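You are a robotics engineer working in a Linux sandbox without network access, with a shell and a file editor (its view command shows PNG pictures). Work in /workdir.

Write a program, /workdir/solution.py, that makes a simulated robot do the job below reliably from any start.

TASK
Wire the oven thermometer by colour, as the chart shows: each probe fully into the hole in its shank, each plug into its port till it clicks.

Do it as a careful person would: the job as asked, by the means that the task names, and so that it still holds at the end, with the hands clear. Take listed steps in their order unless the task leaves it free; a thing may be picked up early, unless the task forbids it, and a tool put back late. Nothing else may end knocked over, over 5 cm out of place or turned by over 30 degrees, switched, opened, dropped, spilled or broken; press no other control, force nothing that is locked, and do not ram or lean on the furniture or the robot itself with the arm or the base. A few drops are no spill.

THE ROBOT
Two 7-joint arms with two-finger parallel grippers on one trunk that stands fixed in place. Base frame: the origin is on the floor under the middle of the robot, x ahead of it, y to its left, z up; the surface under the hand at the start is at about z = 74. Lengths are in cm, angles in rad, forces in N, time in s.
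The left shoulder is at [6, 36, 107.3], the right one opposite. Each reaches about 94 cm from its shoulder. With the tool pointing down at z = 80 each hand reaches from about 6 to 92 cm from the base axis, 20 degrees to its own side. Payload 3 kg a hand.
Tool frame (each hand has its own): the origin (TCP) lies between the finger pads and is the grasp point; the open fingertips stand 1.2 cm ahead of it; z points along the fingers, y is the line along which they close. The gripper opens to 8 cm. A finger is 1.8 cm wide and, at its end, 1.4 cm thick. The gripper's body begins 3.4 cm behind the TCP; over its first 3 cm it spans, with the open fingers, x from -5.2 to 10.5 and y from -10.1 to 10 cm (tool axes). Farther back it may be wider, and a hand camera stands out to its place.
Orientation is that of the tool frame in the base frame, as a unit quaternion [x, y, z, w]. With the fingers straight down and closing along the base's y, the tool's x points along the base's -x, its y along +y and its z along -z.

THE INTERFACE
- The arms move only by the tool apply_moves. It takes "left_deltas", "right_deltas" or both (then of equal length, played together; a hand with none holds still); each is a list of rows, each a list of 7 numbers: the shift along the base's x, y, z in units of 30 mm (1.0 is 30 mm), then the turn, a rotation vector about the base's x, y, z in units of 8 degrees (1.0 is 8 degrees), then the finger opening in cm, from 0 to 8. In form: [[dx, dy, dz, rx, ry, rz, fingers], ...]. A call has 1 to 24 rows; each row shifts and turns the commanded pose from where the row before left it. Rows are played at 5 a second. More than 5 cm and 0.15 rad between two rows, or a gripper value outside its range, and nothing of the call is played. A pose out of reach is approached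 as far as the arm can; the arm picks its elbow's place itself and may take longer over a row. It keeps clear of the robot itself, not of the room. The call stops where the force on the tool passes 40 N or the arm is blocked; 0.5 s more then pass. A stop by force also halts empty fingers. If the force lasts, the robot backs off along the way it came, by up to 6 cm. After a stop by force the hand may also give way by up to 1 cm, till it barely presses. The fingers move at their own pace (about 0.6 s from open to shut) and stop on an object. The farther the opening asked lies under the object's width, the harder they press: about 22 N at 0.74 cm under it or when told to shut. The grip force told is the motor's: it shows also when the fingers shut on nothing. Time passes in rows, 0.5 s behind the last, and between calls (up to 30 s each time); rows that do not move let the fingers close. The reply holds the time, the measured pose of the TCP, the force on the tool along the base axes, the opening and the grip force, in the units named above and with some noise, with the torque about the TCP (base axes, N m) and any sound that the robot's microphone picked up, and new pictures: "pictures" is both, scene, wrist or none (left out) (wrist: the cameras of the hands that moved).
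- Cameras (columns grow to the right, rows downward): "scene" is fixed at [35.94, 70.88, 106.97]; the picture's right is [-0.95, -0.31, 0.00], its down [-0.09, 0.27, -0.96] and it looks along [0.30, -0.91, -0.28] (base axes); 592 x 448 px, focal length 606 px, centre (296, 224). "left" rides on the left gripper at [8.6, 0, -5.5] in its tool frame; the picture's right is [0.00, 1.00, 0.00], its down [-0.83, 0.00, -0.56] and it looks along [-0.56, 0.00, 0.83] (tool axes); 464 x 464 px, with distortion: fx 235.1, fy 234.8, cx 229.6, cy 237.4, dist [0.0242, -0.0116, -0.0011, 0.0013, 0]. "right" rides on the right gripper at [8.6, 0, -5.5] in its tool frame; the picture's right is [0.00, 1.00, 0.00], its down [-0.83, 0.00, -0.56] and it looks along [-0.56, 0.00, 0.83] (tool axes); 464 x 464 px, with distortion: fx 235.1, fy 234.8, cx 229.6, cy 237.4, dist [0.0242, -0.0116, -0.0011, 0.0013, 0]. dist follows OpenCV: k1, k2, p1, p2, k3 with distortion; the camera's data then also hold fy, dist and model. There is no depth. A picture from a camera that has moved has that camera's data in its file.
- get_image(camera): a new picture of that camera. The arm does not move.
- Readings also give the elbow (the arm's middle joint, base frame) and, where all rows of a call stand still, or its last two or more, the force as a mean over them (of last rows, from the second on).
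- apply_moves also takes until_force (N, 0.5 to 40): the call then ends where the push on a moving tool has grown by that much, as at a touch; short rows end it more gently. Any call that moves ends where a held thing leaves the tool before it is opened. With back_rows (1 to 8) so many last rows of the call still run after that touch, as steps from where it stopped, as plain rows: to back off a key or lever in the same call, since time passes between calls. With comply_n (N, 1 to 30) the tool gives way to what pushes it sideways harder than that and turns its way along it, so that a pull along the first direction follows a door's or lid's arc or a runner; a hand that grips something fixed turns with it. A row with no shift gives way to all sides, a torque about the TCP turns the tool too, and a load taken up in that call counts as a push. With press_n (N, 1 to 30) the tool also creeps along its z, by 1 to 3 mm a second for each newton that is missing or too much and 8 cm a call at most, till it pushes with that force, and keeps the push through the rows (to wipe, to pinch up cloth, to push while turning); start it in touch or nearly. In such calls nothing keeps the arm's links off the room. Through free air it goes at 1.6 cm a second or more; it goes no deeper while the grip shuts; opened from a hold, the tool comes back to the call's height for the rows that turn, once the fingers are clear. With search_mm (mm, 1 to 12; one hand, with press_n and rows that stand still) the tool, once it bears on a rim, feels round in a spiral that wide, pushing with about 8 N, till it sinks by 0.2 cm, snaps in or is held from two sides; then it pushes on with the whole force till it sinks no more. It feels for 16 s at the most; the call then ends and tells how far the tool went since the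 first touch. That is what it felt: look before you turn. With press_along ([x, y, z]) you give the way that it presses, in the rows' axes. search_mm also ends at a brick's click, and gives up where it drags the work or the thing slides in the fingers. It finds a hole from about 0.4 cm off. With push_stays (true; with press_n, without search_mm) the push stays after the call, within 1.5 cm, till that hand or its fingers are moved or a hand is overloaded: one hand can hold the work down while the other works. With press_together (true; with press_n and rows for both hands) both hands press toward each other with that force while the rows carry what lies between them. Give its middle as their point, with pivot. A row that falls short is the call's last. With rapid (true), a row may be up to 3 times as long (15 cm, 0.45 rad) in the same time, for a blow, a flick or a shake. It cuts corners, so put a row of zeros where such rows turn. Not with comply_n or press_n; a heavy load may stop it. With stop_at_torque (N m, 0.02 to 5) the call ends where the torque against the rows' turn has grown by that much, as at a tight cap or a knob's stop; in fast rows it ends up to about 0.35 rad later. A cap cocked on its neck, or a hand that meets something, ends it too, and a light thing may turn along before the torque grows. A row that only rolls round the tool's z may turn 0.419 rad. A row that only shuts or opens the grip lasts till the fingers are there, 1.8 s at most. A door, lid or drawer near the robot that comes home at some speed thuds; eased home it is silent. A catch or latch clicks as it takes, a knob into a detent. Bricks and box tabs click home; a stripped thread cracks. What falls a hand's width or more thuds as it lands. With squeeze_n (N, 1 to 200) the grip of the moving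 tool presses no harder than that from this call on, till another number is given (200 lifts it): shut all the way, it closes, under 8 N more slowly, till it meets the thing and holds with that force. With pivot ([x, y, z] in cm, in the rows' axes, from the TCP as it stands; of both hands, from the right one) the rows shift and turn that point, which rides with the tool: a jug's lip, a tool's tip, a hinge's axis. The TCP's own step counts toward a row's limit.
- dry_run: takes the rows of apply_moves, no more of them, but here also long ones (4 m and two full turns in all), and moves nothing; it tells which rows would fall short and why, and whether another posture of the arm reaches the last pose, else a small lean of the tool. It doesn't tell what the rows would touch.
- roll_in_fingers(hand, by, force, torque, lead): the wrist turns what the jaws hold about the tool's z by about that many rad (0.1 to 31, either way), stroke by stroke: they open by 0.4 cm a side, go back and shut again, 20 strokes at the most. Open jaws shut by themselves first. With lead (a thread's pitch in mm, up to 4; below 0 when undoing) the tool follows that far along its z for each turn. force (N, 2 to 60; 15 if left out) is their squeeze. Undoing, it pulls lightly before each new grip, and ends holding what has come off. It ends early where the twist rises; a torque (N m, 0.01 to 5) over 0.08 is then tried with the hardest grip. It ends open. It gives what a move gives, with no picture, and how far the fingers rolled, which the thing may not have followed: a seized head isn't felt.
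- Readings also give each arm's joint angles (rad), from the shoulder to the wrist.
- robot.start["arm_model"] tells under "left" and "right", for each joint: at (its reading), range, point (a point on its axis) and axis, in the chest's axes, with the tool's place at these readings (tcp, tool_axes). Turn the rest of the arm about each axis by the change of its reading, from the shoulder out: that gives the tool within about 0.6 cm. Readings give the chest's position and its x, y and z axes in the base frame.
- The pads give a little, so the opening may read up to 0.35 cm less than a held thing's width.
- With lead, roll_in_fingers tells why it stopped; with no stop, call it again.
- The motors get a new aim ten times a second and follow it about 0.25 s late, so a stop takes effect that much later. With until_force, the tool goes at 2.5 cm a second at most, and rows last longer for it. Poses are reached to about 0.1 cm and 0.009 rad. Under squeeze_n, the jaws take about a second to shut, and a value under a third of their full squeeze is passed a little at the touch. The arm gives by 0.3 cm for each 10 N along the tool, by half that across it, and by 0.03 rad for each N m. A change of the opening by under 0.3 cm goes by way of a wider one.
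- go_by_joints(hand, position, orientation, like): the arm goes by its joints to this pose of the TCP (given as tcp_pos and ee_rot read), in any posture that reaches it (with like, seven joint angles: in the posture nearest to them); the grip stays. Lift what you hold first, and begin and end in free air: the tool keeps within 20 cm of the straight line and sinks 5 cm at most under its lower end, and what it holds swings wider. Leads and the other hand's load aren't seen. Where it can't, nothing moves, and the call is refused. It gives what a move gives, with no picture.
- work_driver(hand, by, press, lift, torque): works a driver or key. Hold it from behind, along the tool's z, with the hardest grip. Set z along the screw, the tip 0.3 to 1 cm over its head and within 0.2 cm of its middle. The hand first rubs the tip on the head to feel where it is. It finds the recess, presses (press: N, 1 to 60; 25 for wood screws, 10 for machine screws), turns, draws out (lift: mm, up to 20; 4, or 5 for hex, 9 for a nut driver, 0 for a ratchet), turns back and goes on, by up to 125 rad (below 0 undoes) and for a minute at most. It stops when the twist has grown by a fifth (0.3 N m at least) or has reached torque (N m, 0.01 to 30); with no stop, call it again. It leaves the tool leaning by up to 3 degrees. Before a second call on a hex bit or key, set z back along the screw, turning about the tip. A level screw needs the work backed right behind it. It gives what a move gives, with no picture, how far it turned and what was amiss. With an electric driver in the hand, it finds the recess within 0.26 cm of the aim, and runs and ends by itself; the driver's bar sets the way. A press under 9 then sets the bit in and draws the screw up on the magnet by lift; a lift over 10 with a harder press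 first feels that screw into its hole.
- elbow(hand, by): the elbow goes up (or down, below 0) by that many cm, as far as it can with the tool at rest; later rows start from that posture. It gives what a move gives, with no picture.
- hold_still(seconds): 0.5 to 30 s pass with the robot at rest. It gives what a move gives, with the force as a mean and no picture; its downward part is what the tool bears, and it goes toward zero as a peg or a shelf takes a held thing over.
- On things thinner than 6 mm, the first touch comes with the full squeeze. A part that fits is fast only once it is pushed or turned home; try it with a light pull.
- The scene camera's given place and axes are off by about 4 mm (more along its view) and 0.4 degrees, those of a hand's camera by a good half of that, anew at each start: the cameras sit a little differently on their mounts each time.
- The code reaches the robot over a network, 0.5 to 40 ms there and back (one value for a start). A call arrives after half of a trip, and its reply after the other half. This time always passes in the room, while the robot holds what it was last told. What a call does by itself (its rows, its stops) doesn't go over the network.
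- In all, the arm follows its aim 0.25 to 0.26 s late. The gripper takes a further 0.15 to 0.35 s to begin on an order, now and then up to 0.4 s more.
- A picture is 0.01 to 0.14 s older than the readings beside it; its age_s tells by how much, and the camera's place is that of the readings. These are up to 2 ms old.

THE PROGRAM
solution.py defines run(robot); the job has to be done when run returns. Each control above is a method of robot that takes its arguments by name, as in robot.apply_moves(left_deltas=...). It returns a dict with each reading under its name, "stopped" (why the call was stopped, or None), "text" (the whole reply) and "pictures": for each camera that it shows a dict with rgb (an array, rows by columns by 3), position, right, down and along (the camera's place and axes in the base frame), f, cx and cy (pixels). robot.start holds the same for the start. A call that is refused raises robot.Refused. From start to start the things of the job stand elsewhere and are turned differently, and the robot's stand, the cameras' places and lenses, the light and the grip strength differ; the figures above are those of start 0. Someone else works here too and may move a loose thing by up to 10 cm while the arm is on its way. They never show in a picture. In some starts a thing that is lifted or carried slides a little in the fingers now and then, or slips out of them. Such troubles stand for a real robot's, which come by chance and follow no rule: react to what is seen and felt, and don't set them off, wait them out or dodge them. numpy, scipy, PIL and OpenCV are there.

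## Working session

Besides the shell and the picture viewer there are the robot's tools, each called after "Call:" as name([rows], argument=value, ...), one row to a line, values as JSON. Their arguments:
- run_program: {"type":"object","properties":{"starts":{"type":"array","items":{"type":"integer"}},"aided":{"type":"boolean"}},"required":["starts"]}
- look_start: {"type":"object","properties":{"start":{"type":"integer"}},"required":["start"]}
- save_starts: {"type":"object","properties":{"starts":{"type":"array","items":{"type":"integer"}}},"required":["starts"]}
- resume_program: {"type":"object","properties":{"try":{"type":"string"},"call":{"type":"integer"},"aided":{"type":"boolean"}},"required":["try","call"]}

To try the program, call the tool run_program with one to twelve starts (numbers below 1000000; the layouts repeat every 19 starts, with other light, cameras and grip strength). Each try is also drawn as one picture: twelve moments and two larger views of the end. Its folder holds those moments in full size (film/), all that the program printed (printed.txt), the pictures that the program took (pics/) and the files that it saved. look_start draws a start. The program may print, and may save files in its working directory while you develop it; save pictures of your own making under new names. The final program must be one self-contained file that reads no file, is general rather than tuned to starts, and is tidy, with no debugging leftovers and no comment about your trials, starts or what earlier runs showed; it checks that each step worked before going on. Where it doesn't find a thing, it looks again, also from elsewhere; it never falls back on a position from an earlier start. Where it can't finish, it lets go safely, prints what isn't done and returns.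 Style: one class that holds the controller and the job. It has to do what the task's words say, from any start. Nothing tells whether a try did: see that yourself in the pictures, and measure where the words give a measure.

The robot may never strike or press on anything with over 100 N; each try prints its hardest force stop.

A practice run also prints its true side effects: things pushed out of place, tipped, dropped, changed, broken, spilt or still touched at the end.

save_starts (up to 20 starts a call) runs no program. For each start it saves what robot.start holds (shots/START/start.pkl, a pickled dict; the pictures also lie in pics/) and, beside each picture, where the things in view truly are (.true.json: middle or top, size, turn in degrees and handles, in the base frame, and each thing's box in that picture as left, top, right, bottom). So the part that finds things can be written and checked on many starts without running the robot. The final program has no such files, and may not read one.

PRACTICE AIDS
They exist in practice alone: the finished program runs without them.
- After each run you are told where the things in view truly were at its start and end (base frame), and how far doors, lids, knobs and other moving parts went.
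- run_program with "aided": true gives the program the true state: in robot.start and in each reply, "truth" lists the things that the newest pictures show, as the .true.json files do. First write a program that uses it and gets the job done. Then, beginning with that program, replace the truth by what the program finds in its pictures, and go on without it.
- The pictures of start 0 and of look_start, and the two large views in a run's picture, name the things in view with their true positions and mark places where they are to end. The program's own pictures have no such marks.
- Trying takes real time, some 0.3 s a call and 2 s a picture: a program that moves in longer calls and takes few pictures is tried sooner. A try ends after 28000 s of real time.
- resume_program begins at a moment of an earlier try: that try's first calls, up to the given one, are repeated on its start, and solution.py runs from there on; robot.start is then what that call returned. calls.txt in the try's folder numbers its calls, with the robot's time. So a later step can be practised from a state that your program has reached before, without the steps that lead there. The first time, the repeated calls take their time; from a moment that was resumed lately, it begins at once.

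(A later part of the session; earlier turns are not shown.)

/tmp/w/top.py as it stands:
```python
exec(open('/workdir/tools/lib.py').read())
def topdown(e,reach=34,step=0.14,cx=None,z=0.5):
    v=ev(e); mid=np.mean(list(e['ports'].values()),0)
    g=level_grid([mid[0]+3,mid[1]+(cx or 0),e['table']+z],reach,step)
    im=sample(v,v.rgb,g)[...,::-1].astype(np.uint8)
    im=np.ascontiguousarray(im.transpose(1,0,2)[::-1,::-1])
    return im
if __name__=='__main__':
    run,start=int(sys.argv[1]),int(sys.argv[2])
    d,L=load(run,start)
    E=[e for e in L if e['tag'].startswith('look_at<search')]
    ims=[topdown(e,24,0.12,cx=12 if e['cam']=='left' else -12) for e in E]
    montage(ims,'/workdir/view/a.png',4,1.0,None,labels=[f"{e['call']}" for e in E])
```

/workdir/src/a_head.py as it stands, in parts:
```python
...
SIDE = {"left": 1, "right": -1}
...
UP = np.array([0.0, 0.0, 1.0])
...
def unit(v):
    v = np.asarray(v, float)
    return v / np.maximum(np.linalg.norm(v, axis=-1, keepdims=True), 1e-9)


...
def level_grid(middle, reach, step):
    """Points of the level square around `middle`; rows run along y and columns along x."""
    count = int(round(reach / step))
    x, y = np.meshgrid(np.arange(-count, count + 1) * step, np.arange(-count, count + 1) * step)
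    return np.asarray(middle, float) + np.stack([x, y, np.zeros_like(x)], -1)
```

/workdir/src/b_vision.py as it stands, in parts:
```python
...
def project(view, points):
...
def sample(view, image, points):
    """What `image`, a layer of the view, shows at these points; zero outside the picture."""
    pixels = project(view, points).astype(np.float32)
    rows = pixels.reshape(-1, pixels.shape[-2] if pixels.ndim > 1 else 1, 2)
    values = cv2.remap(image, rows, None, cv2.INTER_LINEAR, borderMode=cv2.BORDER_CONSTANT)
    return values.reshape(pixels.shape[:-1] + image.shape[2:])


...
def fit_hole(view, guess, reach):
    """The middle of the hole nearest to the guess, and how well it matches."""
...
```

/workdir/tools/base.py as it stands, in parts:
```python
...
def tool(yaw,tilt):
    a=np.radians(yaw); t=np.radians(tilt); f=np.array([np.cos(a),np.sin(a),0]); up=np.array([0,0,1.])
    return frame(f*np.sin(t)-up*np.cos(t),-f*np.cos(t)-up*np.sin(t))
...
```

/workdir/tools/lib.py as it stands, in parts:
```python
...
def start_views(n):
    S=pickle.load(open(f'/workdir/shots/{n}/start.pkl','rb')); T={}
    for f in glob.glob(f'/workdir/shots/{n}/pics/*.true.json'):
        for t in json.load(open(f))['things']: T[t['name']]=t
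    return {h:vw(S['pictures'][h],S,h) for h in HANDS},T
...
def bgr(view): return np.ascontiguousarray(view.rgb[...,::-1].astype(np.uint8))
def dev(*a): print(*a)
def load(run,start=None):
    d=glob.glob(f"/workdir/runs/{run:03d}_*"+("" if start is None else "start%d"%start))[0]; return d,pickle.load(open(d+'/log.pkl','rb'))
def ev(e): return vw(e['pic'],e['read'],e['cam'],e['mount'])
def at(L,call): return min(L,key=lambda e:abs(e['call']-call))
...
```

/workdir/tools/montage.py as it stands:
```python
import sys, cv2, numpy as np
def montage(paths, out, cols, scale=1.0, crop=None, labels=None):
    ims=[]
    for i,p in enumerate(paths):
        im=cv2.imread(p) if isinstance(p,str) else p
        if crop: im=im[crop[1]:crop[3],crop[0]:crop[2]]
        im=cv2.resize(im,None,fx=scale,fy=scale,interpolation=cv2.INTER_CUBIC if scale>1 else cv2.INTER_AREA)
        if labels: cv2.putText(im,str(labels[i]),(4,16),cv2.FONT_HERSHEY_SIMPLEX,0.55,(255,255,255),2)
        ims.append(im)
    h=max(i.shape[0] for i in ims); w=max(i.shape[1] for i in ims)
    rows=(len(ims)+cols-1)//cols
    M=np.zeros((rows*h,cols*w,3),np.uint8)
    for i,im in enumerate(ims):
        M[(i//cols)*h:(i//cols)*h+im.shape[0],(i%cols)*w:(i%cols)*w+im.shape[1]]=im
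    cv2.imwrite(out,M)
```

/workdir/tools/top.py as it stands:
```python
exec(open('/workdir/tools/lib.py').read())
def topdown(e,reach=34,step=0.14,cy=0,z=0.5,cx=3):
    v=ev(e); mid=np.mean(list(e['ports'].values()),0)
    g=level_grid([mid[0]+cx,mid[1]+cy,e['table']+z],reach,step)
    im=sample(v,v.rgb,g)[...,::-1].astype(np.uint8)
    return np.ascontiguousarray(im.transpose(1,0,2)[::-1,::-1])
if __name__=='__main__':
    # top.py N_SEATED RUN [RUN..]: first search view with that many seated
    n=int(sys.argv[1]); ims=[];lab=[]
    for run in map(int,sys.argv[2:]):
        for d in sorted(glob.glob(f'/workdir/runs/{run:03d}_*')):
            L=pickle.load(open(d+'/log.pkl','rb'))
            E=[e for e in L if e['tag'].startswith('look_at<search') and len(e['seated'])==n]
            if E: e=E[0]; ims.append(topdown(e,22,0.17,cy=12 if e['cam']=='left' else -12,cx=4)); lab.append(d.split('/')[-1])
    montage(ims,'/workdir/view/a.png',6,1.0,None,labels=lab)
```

View /workdir/view/a.png

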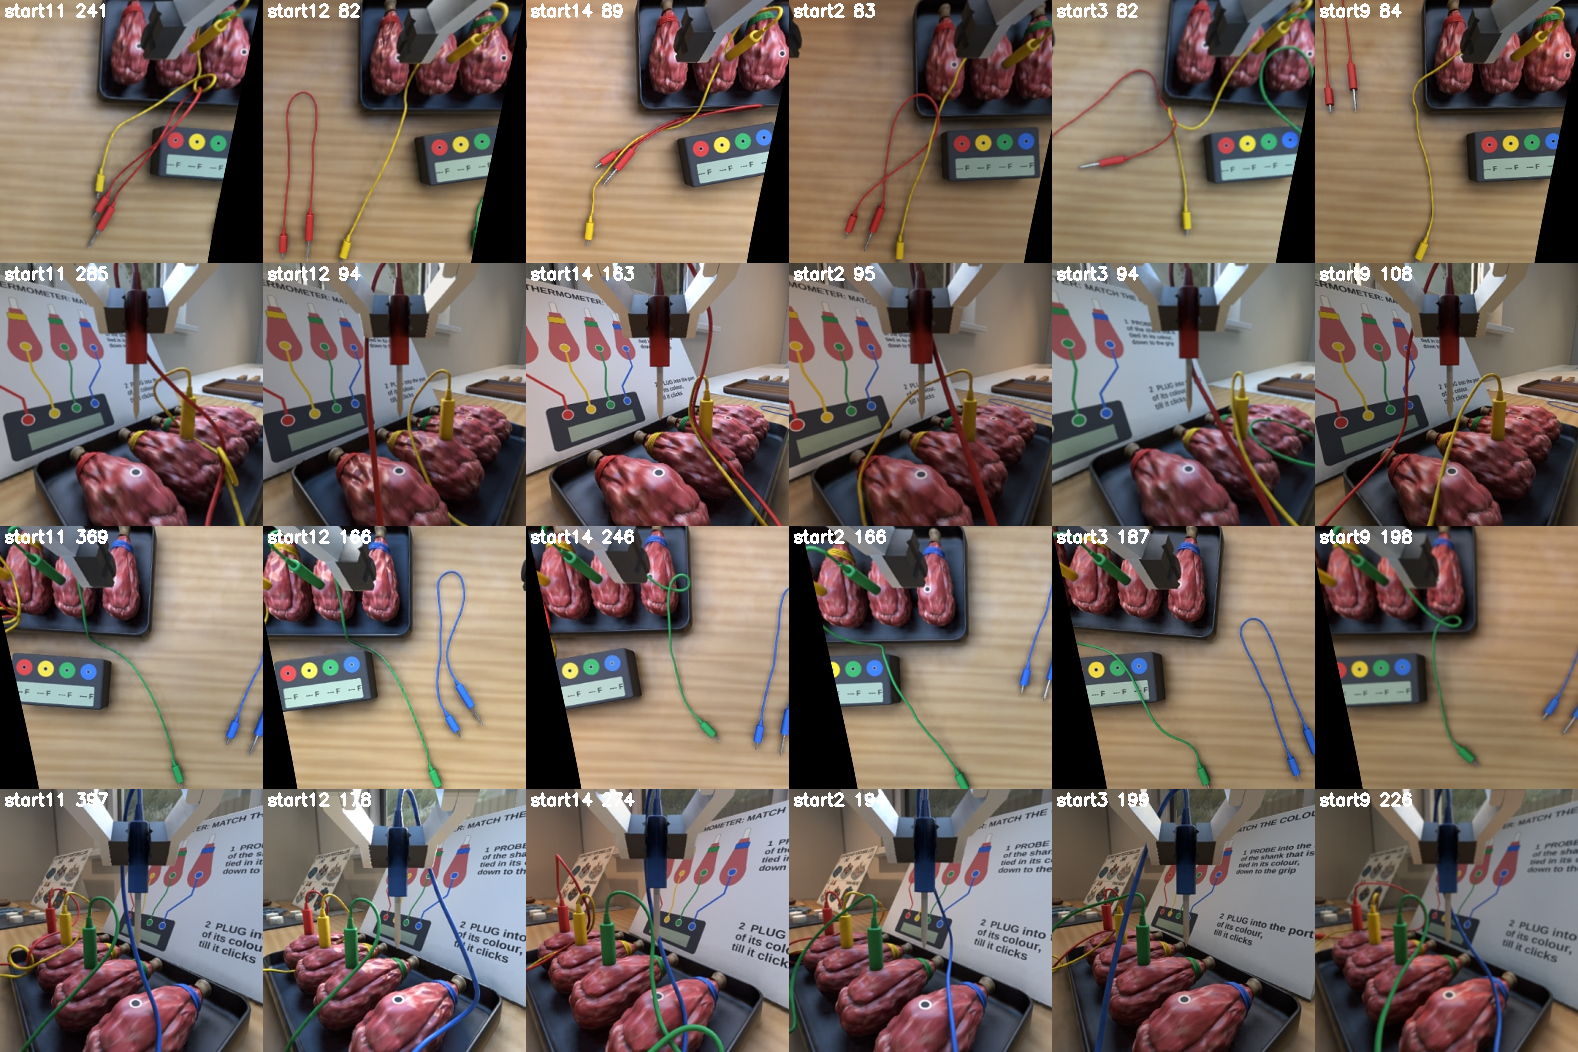

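```bash
cd /workdir
cat > /tmp/w/t6.py <<'EOF'
__name__='x'
exec(open('/workdir/tools/top.py').read())
side=sys.argv[1]; ims=[];lab=[]
for s in range(19):
    D=[d for d in sorted(glob.glob(f'/workdir/runs/00[789]_start{s}'))]
    if D:
        L=pickle.load(open(D[0]+'/log.pkl','rb'))
        e=[e for e in L if e['tag'].startswith('look_at<search') and e['cam']==side][0]
        ims.append(topdown(e,19,0.145,cy=20*SIDE[side],cx=2))
    else:
        V,T=start_views(s); v=V[side]; c=np.mean([T[k]['centre'] for k in T if k.endswith(('probe','plug')) and (k.startswith(('red','yellow'))==(side=='left'))],0)
        g=level_grid([c[0]+7,c[1],74.5],19,0.145); ims.append(np.ascontiguousarray(sample(v,v.rgb,g)[...,::-1].astype(np.uint8).transpose(1,0,2)[::-1,::-1]))
    lab.append(str(s))
ims=[im[:,20:-20] for im in ims]
montage(ims,'/workdir/view/a.png',7,1.0,None,labels=lab)
EOF
python3 /tmp/w/t6.py left; cp view/a.png view/b.png; python3 /tmp/w/t6.py right
```

```text
(no output)
```

View /workdir/view/b.png

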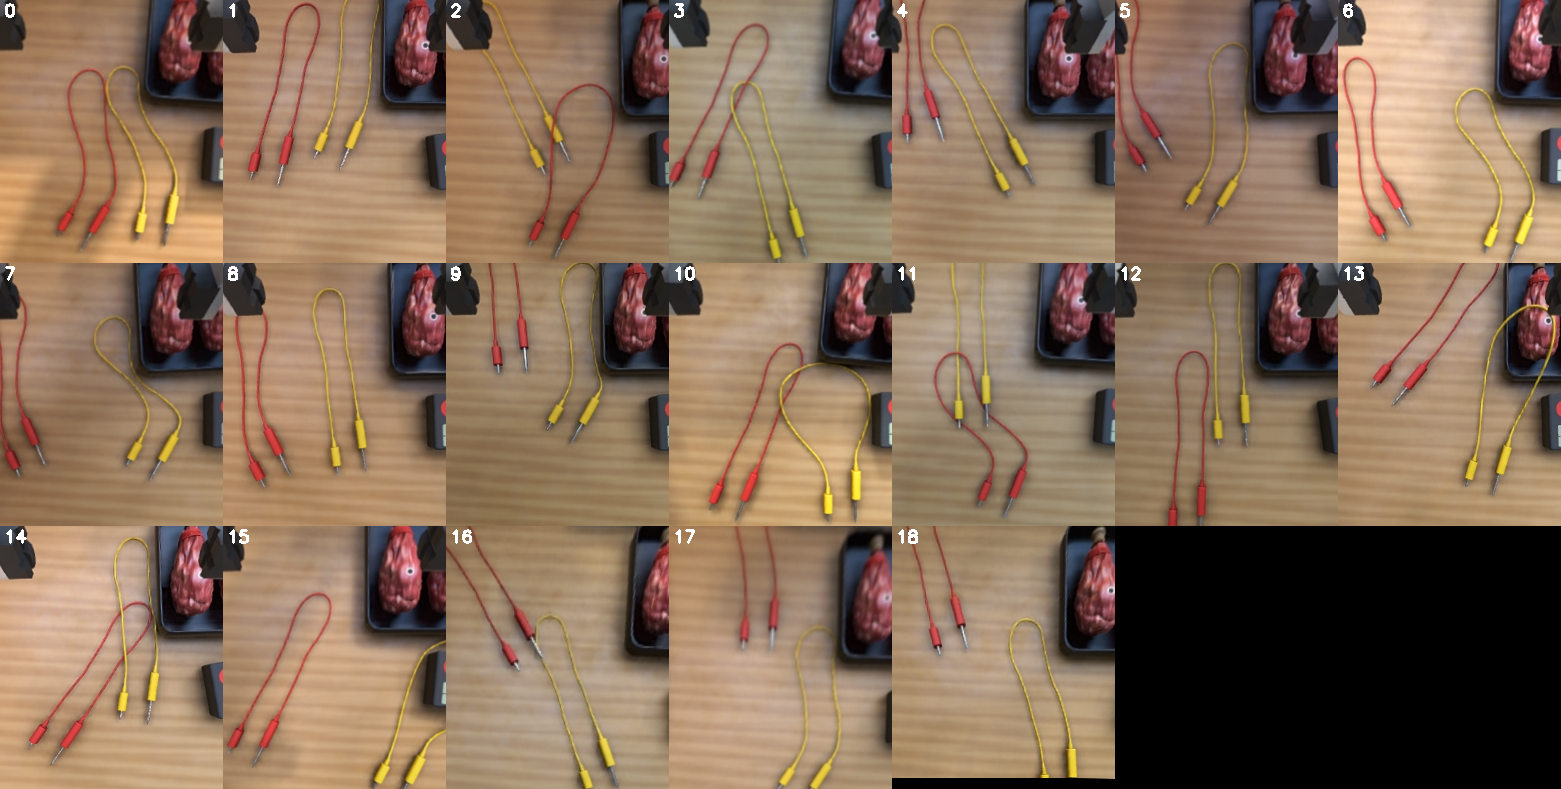

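View /workdir/view/a.png

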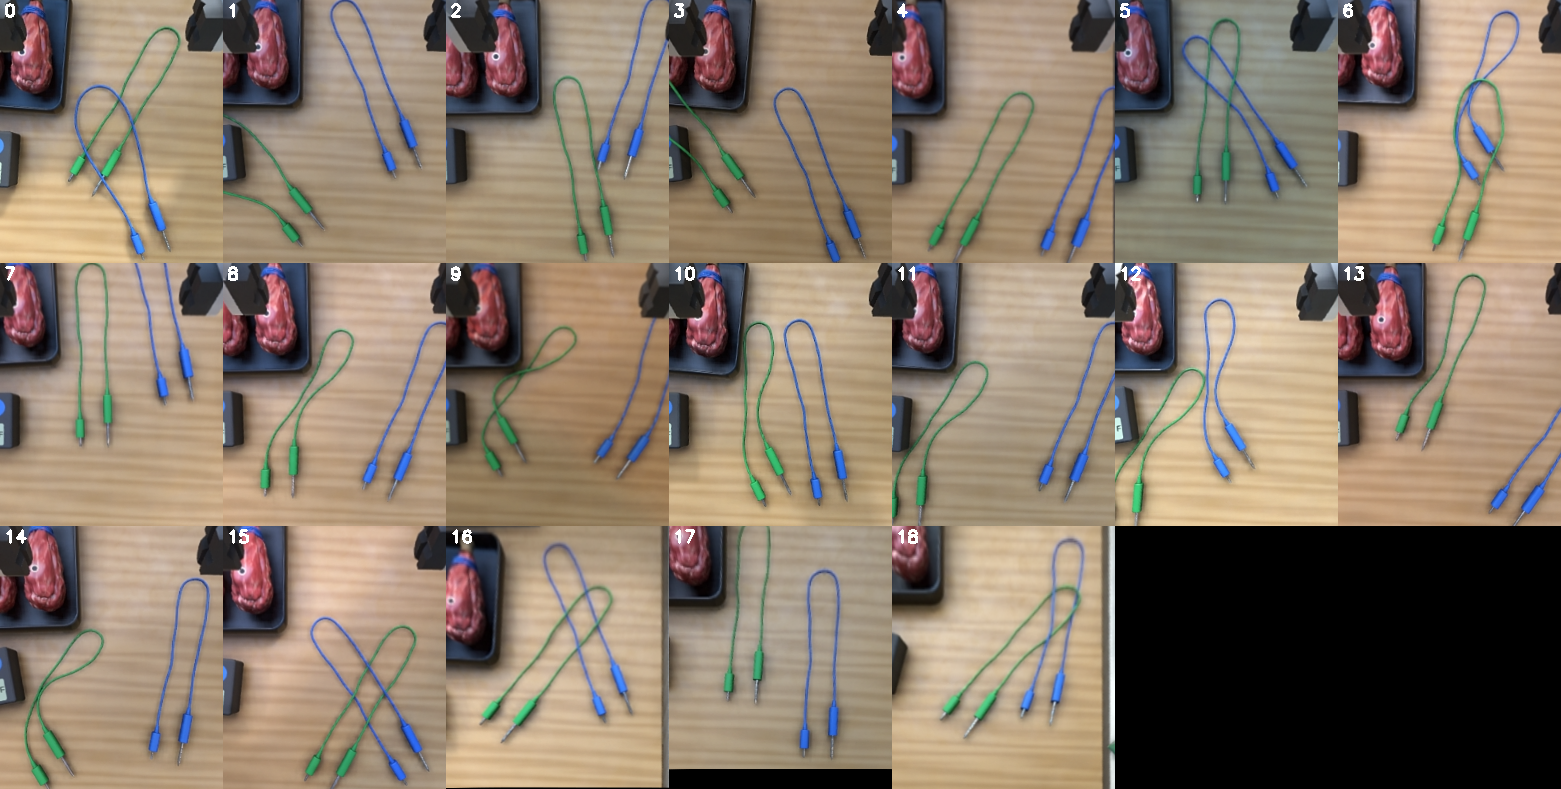

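```bash
cd /workdir && cat > /tmp/w/t7.py <<'EOF'
__name__='x'
exec(open('/workdir/tools/top.py').read())
ims=[];lab=[]
for s,side in [(2,'left'),(3,'left'),(10,'left'),(11,'left'),(14,'left'),(0,'right'),(5,'right'),(6,'right'),(15,'right')]:
    d=sorted(glob.glob(f'/workdir/runs/00[789]_start{s}'))[0]
    L=pickle.load(open(d+'/log.pkl','rb'))
    e=[e for e in L if e['tag'].startswith('look_at<search') and e['cam']==side][0]; v=ev(e)
    mid=np.mean(list(e['ports'].values()),0)
    g=level_grid([mid[0]+2,mid[1]+22*SIDE[side],74.3],13,0.1); a,b=(('red','yellow') if side=='left' else ('green','blue'))
    A,B=[cv2.dilate((cv2.morphologyEx(sample(v,v.tint[c],g),cv2.MORPH_TOPHAT,np.ones((15,15),np.uint8))>.25).astype(np.uint8),np.ones((5,5),np.uint8)) for c in (a,b)]
    m=(A&B)>0; c=g[m].mean(0) if m.any() else g[130,130]
    g=level_grid(c,6.5,0.042); px=project(v,g).astype(np.float32)
    im=cv2.remap(bgr(v),px,None,cv2.INTER_LANCZOS4)
    ims.append(np.ascontiguousarray(im.transpose(1,0,2)[::-1,::-1])); lab.append(f'{s}')
montage(ims,'/workdir/view/a.png',5,1.0,None,labels=lab)
EOF
python3 /tmp/w/t7.py
```

```text
(no output)
```

View /workdir/view/a.png

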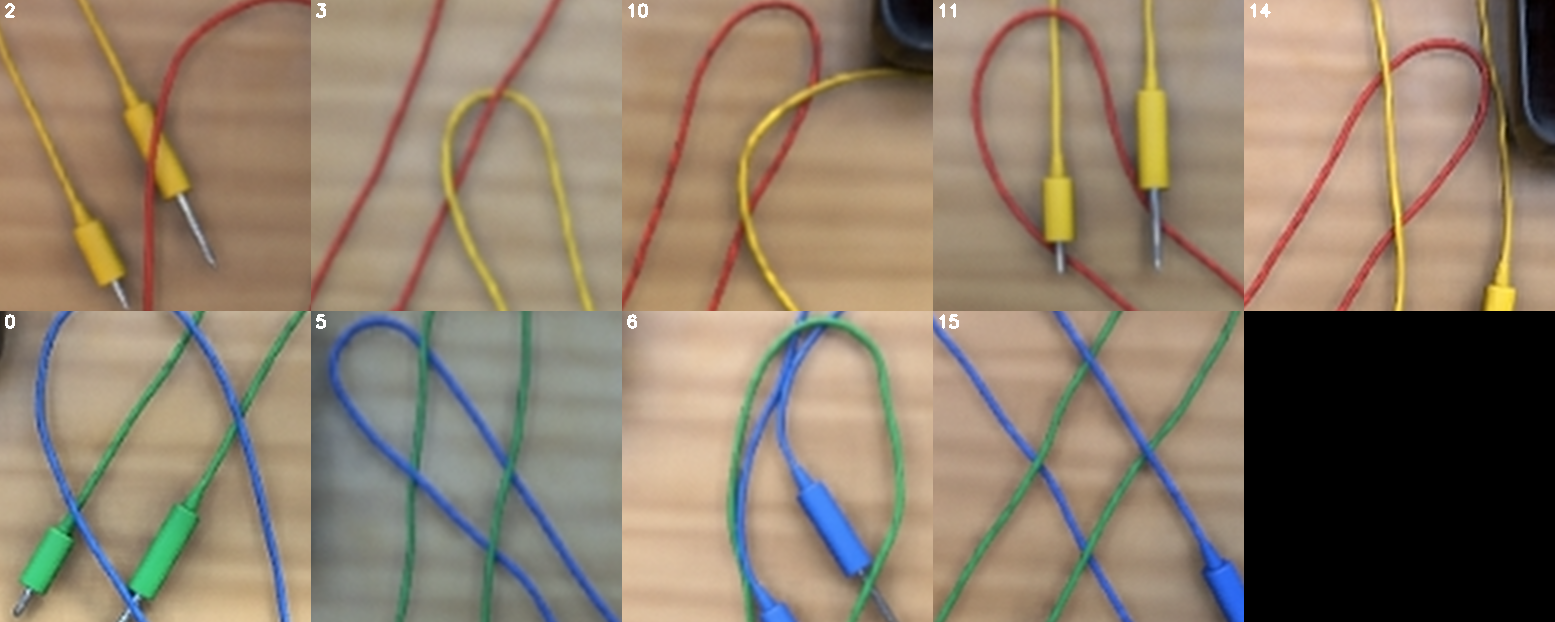

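```bash
cd /workdir && grep -h "relocate\|crowding \[.*\]$" runs/010_start14/dev.txt | sed -n '5,16p' | cut -c1-200; python3 - <<'EOF'
exec(open('/workdir/tools/lib.py').read())
ims=[];lab=[]
for s,calls in ((11,(31,43,47,59,74,111,127,143,156,178,204,243)),(14,(31,43,47,62,91,141))):
    d,L=load(10,s)
    for c in calls:
        e=at(L,c); v=ev(e); mid=np.mean(list(e['ports'].values()),0)
        g=level_grid([mid[0]-3,mid[1]+(21 if s==11 and c<240 else 14),74.4],18,0.14)
        ims.append(np.ascontiguousarray(sample(v,v.rgb,g)[...,::-1].astype(np.uint8).transpose(1,0,2)[::-1,::-1])); lab.append(f"s{s} {e['call']}")
montage(ims,'/workdir/view/a.png',6,1.0,None,labels=lab)
EOF
```

```text
[91 168s] crowding [0.8 0.9 0.9 0.9 0.9 0.9 0.9 0.9 0.9 0.9 0.9 0.9 0.9 1.  1.  1.  1.  1.  1.  1.  1.  1. ]
[95 176s] relocate -3.90 ([52.99 13.93 75.53] -40.73 20) ([54.79 21.66 75.59] -55.00 20) False 2.20
[101 186s] crowding [0.7 0.6 0.5 0.4 0.4 0.4 0.4 0.4 0.4 0.5 0.6 0.7 0.8 0.9 0.9 0.9 1.  1.  1.  1.  1.  1. ]
[105 195s] relocate -2.40 ([51.81 14.88 75.53] -44.17 20) ([42.52 14.47 75.59] -35.00 20) False 2.21
[111 205s] crowding [0.8 0.8 0.7 0.6 0.6 0.6 0.5 0.4 0.4 0.4 0.4 0.5 0.5 0.9 0.9 0.9 0.9 0.9 0.9 0.9 0.9 0.9]
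[115 212s] relocate -1.20 ([50.92 15.72 75.45] -45.72 0) ([41.54 15.16 75.51] -35.00 0) False 2.23
[121 223s] crowding [0.7 0.7 0.5 0.4 0.4 0.4 0.3 0.2 0.2 0.2 0.2 0.4 0.5 0.9 0.9 0.9 0.9 0.9 0.9 0.9 0.9 1. ]
[125 231s] relocate -2.10 ([51.55 15.03 75.53] -46.37 20) ([42.28 14.65 75.59] -35.00 20) False 2.17
[131 241s] crowding [0.8 0.7 0.6 0.5 0.5 0.3 0.3 0.1 0.1 0.1 0.1 0.1 0.2 0.8 0.9 0.9 0.9 0.9 1.  1.  1.  1. ]
[135 249s] relocate -1.80 ([51.3  15.27 75.53] -47.31 20) ([42.03 14.82 75.59] -35.00 20) False 2.13
[141 260s] crowding [0.9 0.9 0.9 0.9 0.9 0.9 0.9 0.9 0.8 0.6 0.4 0.1 0.1 0.  0.  0.  0.  0.  0.  0.  0.  0. ]
[146 269s] relocate 3.50 ([47.52 18.87 75.53] -43.37 -20) ([37.69 17.86 75.59] -35.00 -20) True 0.26
```

View /workdir/view/a.png

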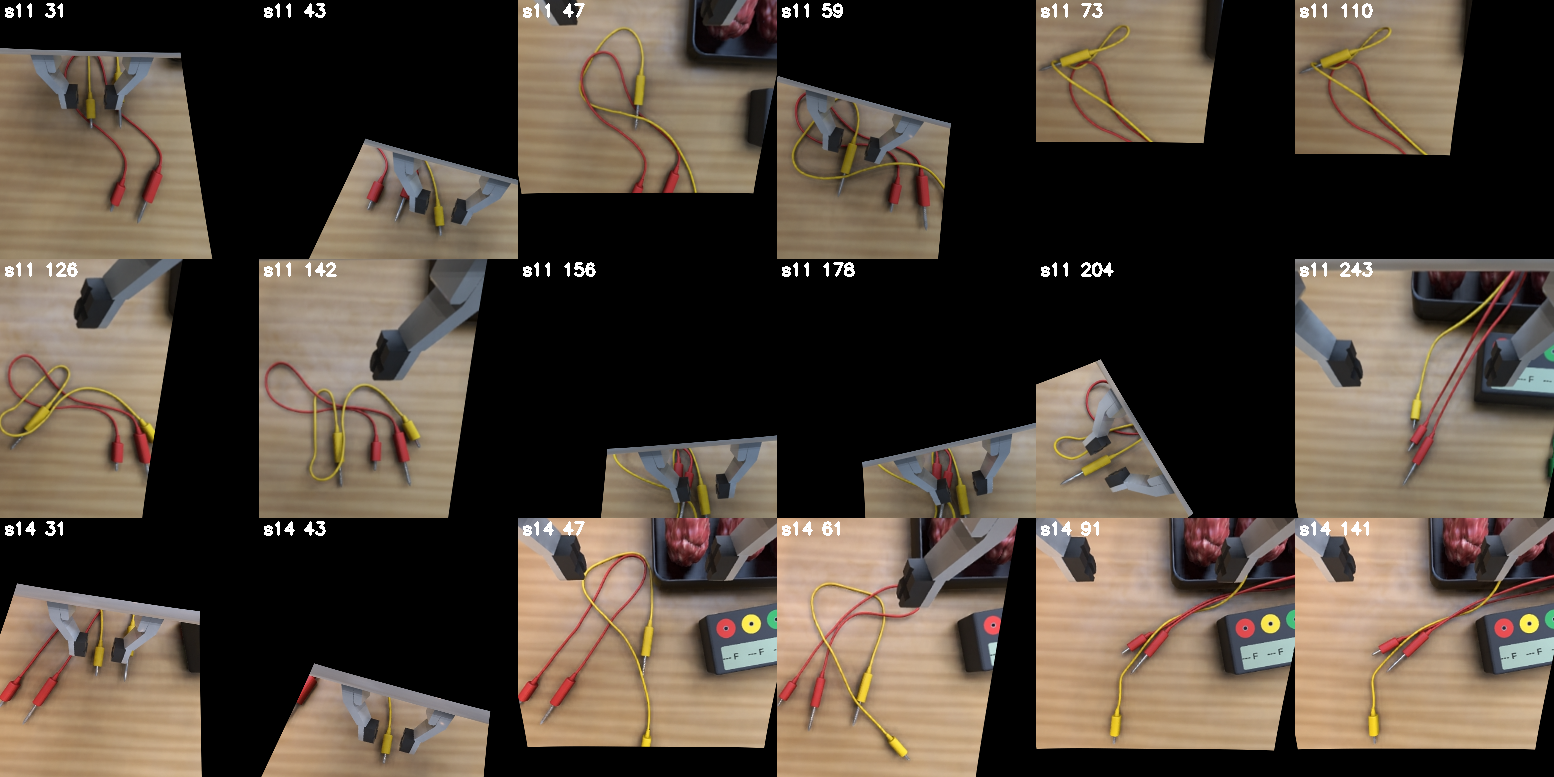

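```bash
cd /workdir
cat > /tmp/w/t8.py <<'EOF'
exec(open('/workdir/tools/lib.py').read()); import re
for d in sorted(glob.glob(f'/workdir/runs/{int(sys.argv[1]):03d}_*')):
    L=pickle.load(open(d+'/log.pkl','rb')); T=[l for l in open(d+'/dev.txt')]
    for i,e in enumerate(L):
        if 'watch' in e and e['watch'].kind=='probe':
            c=e['watch'].colour; P=e['holes'][c]; own=ev(L[i-1]); side=ev(e)
            ah=unit(own.tool[:,2]*[1,1,0]); R=np.column_stack([ah,np.cross(UP,ah)])[:2]
            a,qa=fit_hole(own,P,1.2); b,qb=fit_hole(side,P,0.6)
            rest=[l for l in T if l.startswith('[') and e['call']<=int(l.split()[0][1:])<e['call']+14]
            def g(k):
                l=[x for x in rest if x.split()[2]==k]
                return (np.array(re.findall(r'-?\d+\.\d*',l[0].split(k)[1])[:3],float) if l else np.full(3,np.nan))
            tr=[t for x in L[i+1:] for t in x['truth'] or [] if t['name']==c+' probe' and (c,'probe') in x['seated']]
            print(d[-7:],c[0],f'own {qa:.2f}',(a-P)[:2]@R,f'side {qb:.2f}',(b-P)[:2]@R,'aim',g('aimed')[:2]@R,'met',g('met')[:2]@R,g('met')[2],'push',g('pushed')[:2]@R)
EOF
python3 /tmp/w/t8.py 10
```

```text
start11 y own 0.50 [0.04 0.03] side 0.77 [ 0.03 -0.09] aim [-0.03  0.01] met [-0.06 -0.  ] 1.37 push [nan nan]
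start11 y own 0.84 [0.07 0.  ] side 0.79 [ 0.06 -0.03] aim [-0.03  0.01] met [-0.06 -0.  ] 1.37 push [ 0.06 -0.02]
start11 r own 0.83 [0.06 0.  ] side 0.75 [ 0.   -0.06] aim [-0.    0.04] met [-0.02  0.05] 1.25 push [-0.12  0.12]
start11 g own 0.35 [-0.36 -0.73] side 0.69 [ 0.01 -0.09] aim [nan nan] met [nan nan] nan push [nan nan]
start11 g own 0.59 [-0.07 -0.05] side 0.71 [-0.02 -0.04] aim [-0.03  0.04] met [-0.05  0.07] 1.26 push [0.  0.1]
start11 b own 0.85 [-0.04 -0.02] side 0.70 [-0.02 -0.04] aim [-0.02  0.01] met [-0.05  0.06] 1.38 push [-0.05  0.09]
start12 y own 0.69 [0.01 0.  ] side 0.83 [ 0.04 -0.02] aim [-0.01 -0.  ] met [-0.04  0.04] 1.39 push [-0.02  0.1 ]
start12 r own 0.88 [-0.04  0.02] side 0.81 [ 0.06 -0.06] aim [ 0.04 -0.01] met [0.01 0.02] 1.35 push [0.02 0.02]
start12 g own 0.78 [0.03 0.02] side 0.74 [-0.02  0.03] aim [0.01 0.01] met [-0.02 -0.01] 1.37 push [-0.03  0.03]
start12 b own 0.77 [0.04 0.03] side 0.80 [0.01 0.03] aim [-0.   -0.06] met [-0.05 -0.02] 0.13 push [nan nan]
start12 b own 0.80 [0.01 0.02] side 0.76 [-0.03  0.01] aim [ 0.01 -0.  ] met [-0.07  0.05] 1.39 push [-0.03  0.04]
start14 y own 0.56 [ 0.01 -0.07] side 0.64 [0.01 0.06] aim [-0.01 -0.05] met [-0.03 -0.07] 1.31 push [ 0.04 -0.1 ]
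start14 r own 0.80 [-0.   -0.01] side 0.77 [0.   0.03] aim [ 0.02 -0.02] met [0.02 0.01] 1.46 push [-0.01  0.01]
start14 g own 0.85 [0.04 0.  ] side 0.80 [-0.01  0.07] aim [0.02 0.02] met [-0.04  0.03] 0.08 push [nan nan]
start14 g own 0.84 [-0.    0.01] side 0.80 [-0.04  0.07] aim [0.02 0.01] met [ 0.01 -0.13] 0.1 push [nan nan]
start14 b own 0.60 [ 0.06 -0.08] side 0.78 [0.   0.05] aim [-0.   -0.03] met [-0.02 -0.01] 0.07 push [nan nan]
start14 b own 0.61 [ 0.02 -0.02] side 0.71 [-0.02  0.1 ] aim [0.02 0.06] met [-0.08 -0.02] 1.39 push [-0.06  0.02]
_start2 y own 0.86 [ 0.01 -0.02] side 0.78 [ 0.01 -0.02] aim [0.04 0.01] met [-0.11  0.05] 1.27 push [-0.1  -0.02]
_start2 r own 0.86 [0.04 0.01] side 0.74 [ 0.04 -0.02] aim [-0.01  0.01] met [-0.04 -0.  ] 1.38 push [-0.08 -0.03]
_start2 g own 0.89 [0.   0.01] side 0.70 [-0.05  0.03] aim [0.   0.01] met [-0.08  0.06] 1.39 push [ 0.01 -0.05]
_start2 b own 0.90 [0.01 0.01] side 0.77 [-0.02  0.02] aim [-0.03 -0.07] met [-0.09 -0.08] 1.31 push [-0.09 -0.08]
_start3 y own 0.48 [-0.04  0.02] side 0.78 [ 0.   -0.01] aim [nan nan] met [nan nan] nan push [nan nan]
_start3 y own 0.41 [-0.06  0.04] side 0.85 [-0.03  0.01] aim [-0.03 -0.02] met [-0.09  0.03] 1.42 push [ 0.04 -0.02]
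_start3 r own 0.84 [ 0.04 -0.03] side 0.77 [-0.01 -0.02] aim [0.04 0.04] met [0.04 0.16] 0.03 push [nan nan]
_start3 r own 0.84 [ 0.02 -0.01] side 0.81 [-0.03 -0.02] aim [0.09 0.04] met [0.17 0.21] -0.04 push [-0.08 -0.02]
_start3 g own 0.86 [-0.01 -0.01] side 0.63 [ 0.05 -0.04] aim [ 0.06 -0.01] met [ 0.05 -0.04] 1.35 push [ 0.1  -0.06]
_start3 b own 0.84 [ 0.01 -0.01] side 0.62 [ 0.04 -0.02] aim [ 0.09 -0.01] met [0.06 0.01] 0.19 push [nan nan]
_start3 b own 0.85 [-0.    0.01] side 0.67 [ 0.04 -0.05] aim [0.01 0.01] met [-0.06 -0.05] 1.28 push [ 0.   -0.06]
_start9 y own 0.82 [-0.03 -0.02] side 0.64 [-0.01  0.01] aim [ 0.08 -0.15] met [-0.05 -0.06] 1.34 push [-0.02 -0.06]
_start9 r own 0.79 [-0.02 -0.03] side 0.66 [-0.01 -0.05] aim [0.02 0.05] met [0. 0.] 0.2 push [nan nan]
_start9 r own 0.77 [-0.03 -0.01] side 0.68 [-0.01 -0.05] aim [0.01 0.  ] met [-0.07 -0.13] 1.5 push [-0.08 -0.01]
_start9 g own 0.89 [0.03 0.04] side 0.79 [0.02 0.01] aim [0.02 0.03] met [-0.04 -0.08] 1.31 push [ 0.01 -0.04]
_start9 b own 0.89 [0.04 0.02] side 0.70 [-0.01  0.01] aim [ 0.01 -0.01] met [-0.02 -0.06] 1.41 push [-0.04 -0.05]
```

```bash
cd /workdir && ls && wc -l src/* && cat src/a_head.py && cat tools/build.sh && cat tools/dev.py
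```

```text
__pycache__
pics
runs
shots
solution.py
src
start0
tools
view
   75 src/a_head.py
  347 src/b_vision.py
   57 src/c_calib.py
  944 src/d_job.py
 1423 total
"""Wires an oven thermometer by colour: the four probes into their shanks, then the four plugs into their ports.

Probes and plugs ("pegs") lie flat. A hand takes one leaning back by 45 degrees and sets it in leaning forward by
45 degrees, after the other hand's camera has seen from the side how it sits in the fingers. A peg that cannot be
taken so where it lies is first pinched from above and laid down in a free place.
Lengths are in cm, angles in degrees, forces in N.
"""
import itertools
from types import SimpleNamespace

import cv2
import numpy as np
from scipy.optimize import least_squares
from scipy.spatial.distance import cdist
from scipy.spatial.transform import Rotation

HANDS = ("left", "right")
SIDE = {"left": 1, "right": -1}
COLOURS = ("red", "yellow", "green", "blue")
KINDS = ("probe", "plug")
UP = np.array([0.0, 0.0, 1.0])

# A peg is placed by its shoulder (where the metal meets the grip) and by the way that its tip points.
METAL = {"probe": 3.6, "plug": 1.4}
GRIP = {"probe": 4.0, "plug": 2.6}
RELIEF = 1.0
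RADIUS, METAL_RADIUS = 0.62, 0.16
CORD = 42.0

PORT_HEIGHT, PORT_PITCH, PORT_RADIUS = 3.2, 3.1, 1.17
HOLE_HEIGHT, HOLE_PITCH, HOLE_RADIUS, RING_RADIUS = 5.9, 6.8, 0.28, 0.43
TIE_HEIGHT, TIE_DISTANCE = 4.3, 6.9

# The hand camera's place and its axes (right, down, along) in the tool frame.
CAMERA_PLACE = np.array([8.6, 0.0, -5.5])
CAMERA_AXES = np.array([[0.0, -0.8274, -0.5616], [1.0, 0.0, 0.0], [0.0, -0.5616, 0.8274]])


# ---------------------------------------------------------------------------------------------------- geometry

def unit(v):
    v = np.asarray(v, float)
    return v / np.maximum(np.linalg.norm(v, axis=-1, keepdims=True), 1e-9)


def distance(a, b):
    return float(np.linalg.norm(np.asarray(a, float) - b))


def heading(yaw):
    yaw = np.radians(yaw)
    return np.stack([np.cos(yaw), np.sin(yaw), np.zeros_like(yaw)], -1)


def yaw_of(v):
    return float(np.degrees(np.arctan2(v[1], v[0])))


def wrapped(angle):
    return (angle + 180) % 360 - 180


def tool_axes(yaw, tilt):
    """The tool's axes when the fingers lean by `tilt` from straight down toward the heading `yaw`."""
    ahead, sin, cos = heading(yaw), np.sin(np.radians(tilt)), np.cos(np.radians(tilt))
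    x, z = -ahead * cos - UP * sin, ahead * sin - UP * cos
    return np.column_stack([x, np.cross(z, x), z])


def level_grid(middle, reach, step):
    """Points of the level square around `middle`; rows run along y and columns along x."""
    count = int(round(reach / step))
    x, y = np.meshgrid(np.arange(-count, count + 1) * step, np.arange(-count, count + 1) * step)
    return np.asarray(middle, float) + np.stack([x, y, np.zeros_like(x)], -1)

#!/bin/bash
# build.sh dev | final
cd /workdir
if [ "$1" = final ]; then cat src/[a-d]_*.py | grep -v '# DEV$' > solution.py; else cat src/[a-d]_*.py tools/dev.py > solution.py; fi
python3 -m py_compile solution.py && wc -l solution.py


# ======================================================================== development only
import pickle, time, traceback, sys
np.set_printoptions(precision=2, suppress=True, linewidth=220)
DEV = SimpleNamespace(log=[], truth={}, calls=0, job=None, out=None, maps=0)
CAP = 1500
def dev_held(job, hand, view, peg):
    DEV.log[-1]['held'] = peg
def dev_watch(job, hand, held):
    tcp, axes = job.tcp(hand), job.axes(hand)
    DEV.log[-1]['watch'] = changed(held, shoulder=tcp + axes @ held.shoulder, way=axes @ held.way)
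def _fmt(a):
    if isinstance(a, (float, np.floating)): return f"{a:.2f}"
    if isinstance(a, (tuple, list)): return "(" + " ".join(_fmt(x) for x in a) + ")"
    return str(a)
def dev(*a):
    t = DEV.job.reading["time"] if DEV.job else 0
    DEV.out.write(f"[{DEV.calls} {t:.0f}s] " + " ".join(_fmt(x) for x in a) + "\n"); DEV.out.flush()
def dev_view(job, hand, reply):
    DEV.log.append(dict(call=DEV.calls, tag=sys._getframe(2).f_code.co_name + "<" + sys._getframe(3).f_code.co_name, cam=hand, pic=reply["pictures"][hand], truth=reply.get("truth"),
                        read={k: v for k, v in reply.items() if k not in ("pictures", "text", "truth")}, mount=job.mount[hand].copy(),
                        table=job.table, ports=job.ports and {k: v.copy() for k, v in job.ports.items()}, holes=job.holes and {k: v.copy() for k, v in job.holes.items()}, seated=set(job.seated), lying=dict(job.lying)))
def dev_error(peg):
    t = DEV.truth.get(peg.colour + " " + peg.kind)
    if t is None: return ""
    c = peg.shoulder - peg.way * (0.7 if peg.kind == "probe" else 1.1)
    return f"err{c - t['centre']} tilt{t['tilt']} yaw{t['yaw']}"
def dev_calibrated(job):
    dev("calibrated table", job.table, job.row()[0], np.array(list(job.holes.values())).ravel())
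def dev_map(job, view):
    im = np.ascontiguousarray(sample(view, view.rgb, job.map_grid)[..., ::-1].astype(np.uint8))
    im[job.clutter] = im[job.clutter] // 2 + np.array([100, 0, 100], np.uint8); im[job.cords] = im[job.cords] // 2 + 120
    for p in job.lying.values():
        a, b = [tuple(((p.shoulder + p.way * k - job.map_grid[0, 0])[:2] / job.MAP_STEP).astype(int)) for k in (METAL[p.kind], -GRIP[p.kind])]
        cv2.line(im, a, b, (0, 0, 0), 1)
    cv2.imwrite(f"map_{DEV.calls:03d}.jpg", im)
class Spy:
    def __init__(s, robot): s._r = robot
    def __getattr__(s, name):
        f = getattr(s._r, name)
        if name in ("start", "Refused"): return f
        def call(**kw):
            DEV.calls += 1
            if DEV.job.reading['time'] > CAP: raise RuntimeError('time cap')
            rep = f(**kw)
            if rep.get("truth") is not None and rep.get("pictures"):
                for t in rep["truth"]:
                    o = DEV.truth.get(t["name"])
                    if o and "centre" in t and any(k in t["name"] for k in ("shank", "thermometer")) and distance(o["centre"], t["centre"]) > 0.6: dev("MOVED", t["name"], np.subtract(t["centre"], o["centre"]))
                    DEV.truth[t["name"]] = t
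            if rep.get("stopped") and "until_force" not in kw and "press_n" not in kw: dev("STOP", rep["stopped"][:200])
            heard = [l for l in rep["text"].split("\n") if "heard" in l]
            if heard and "snap" not in heard[0]: dev("HEARD", heard)
            return rep
        return call
def run(robot):
    DEV.out = open("dev.txt", "w")
    DEV.job = job = Wiring(Spy(robot))
    try:
        job.work()
    except Exception:
        print(traceback.format_exc()[-300:]); DEV.out.write(traceback.format_exc())
    finally:
        dev("end cpu", time.process_time())
        pickle.dump(DEV.log, open("log.pkl", "wb"))
```

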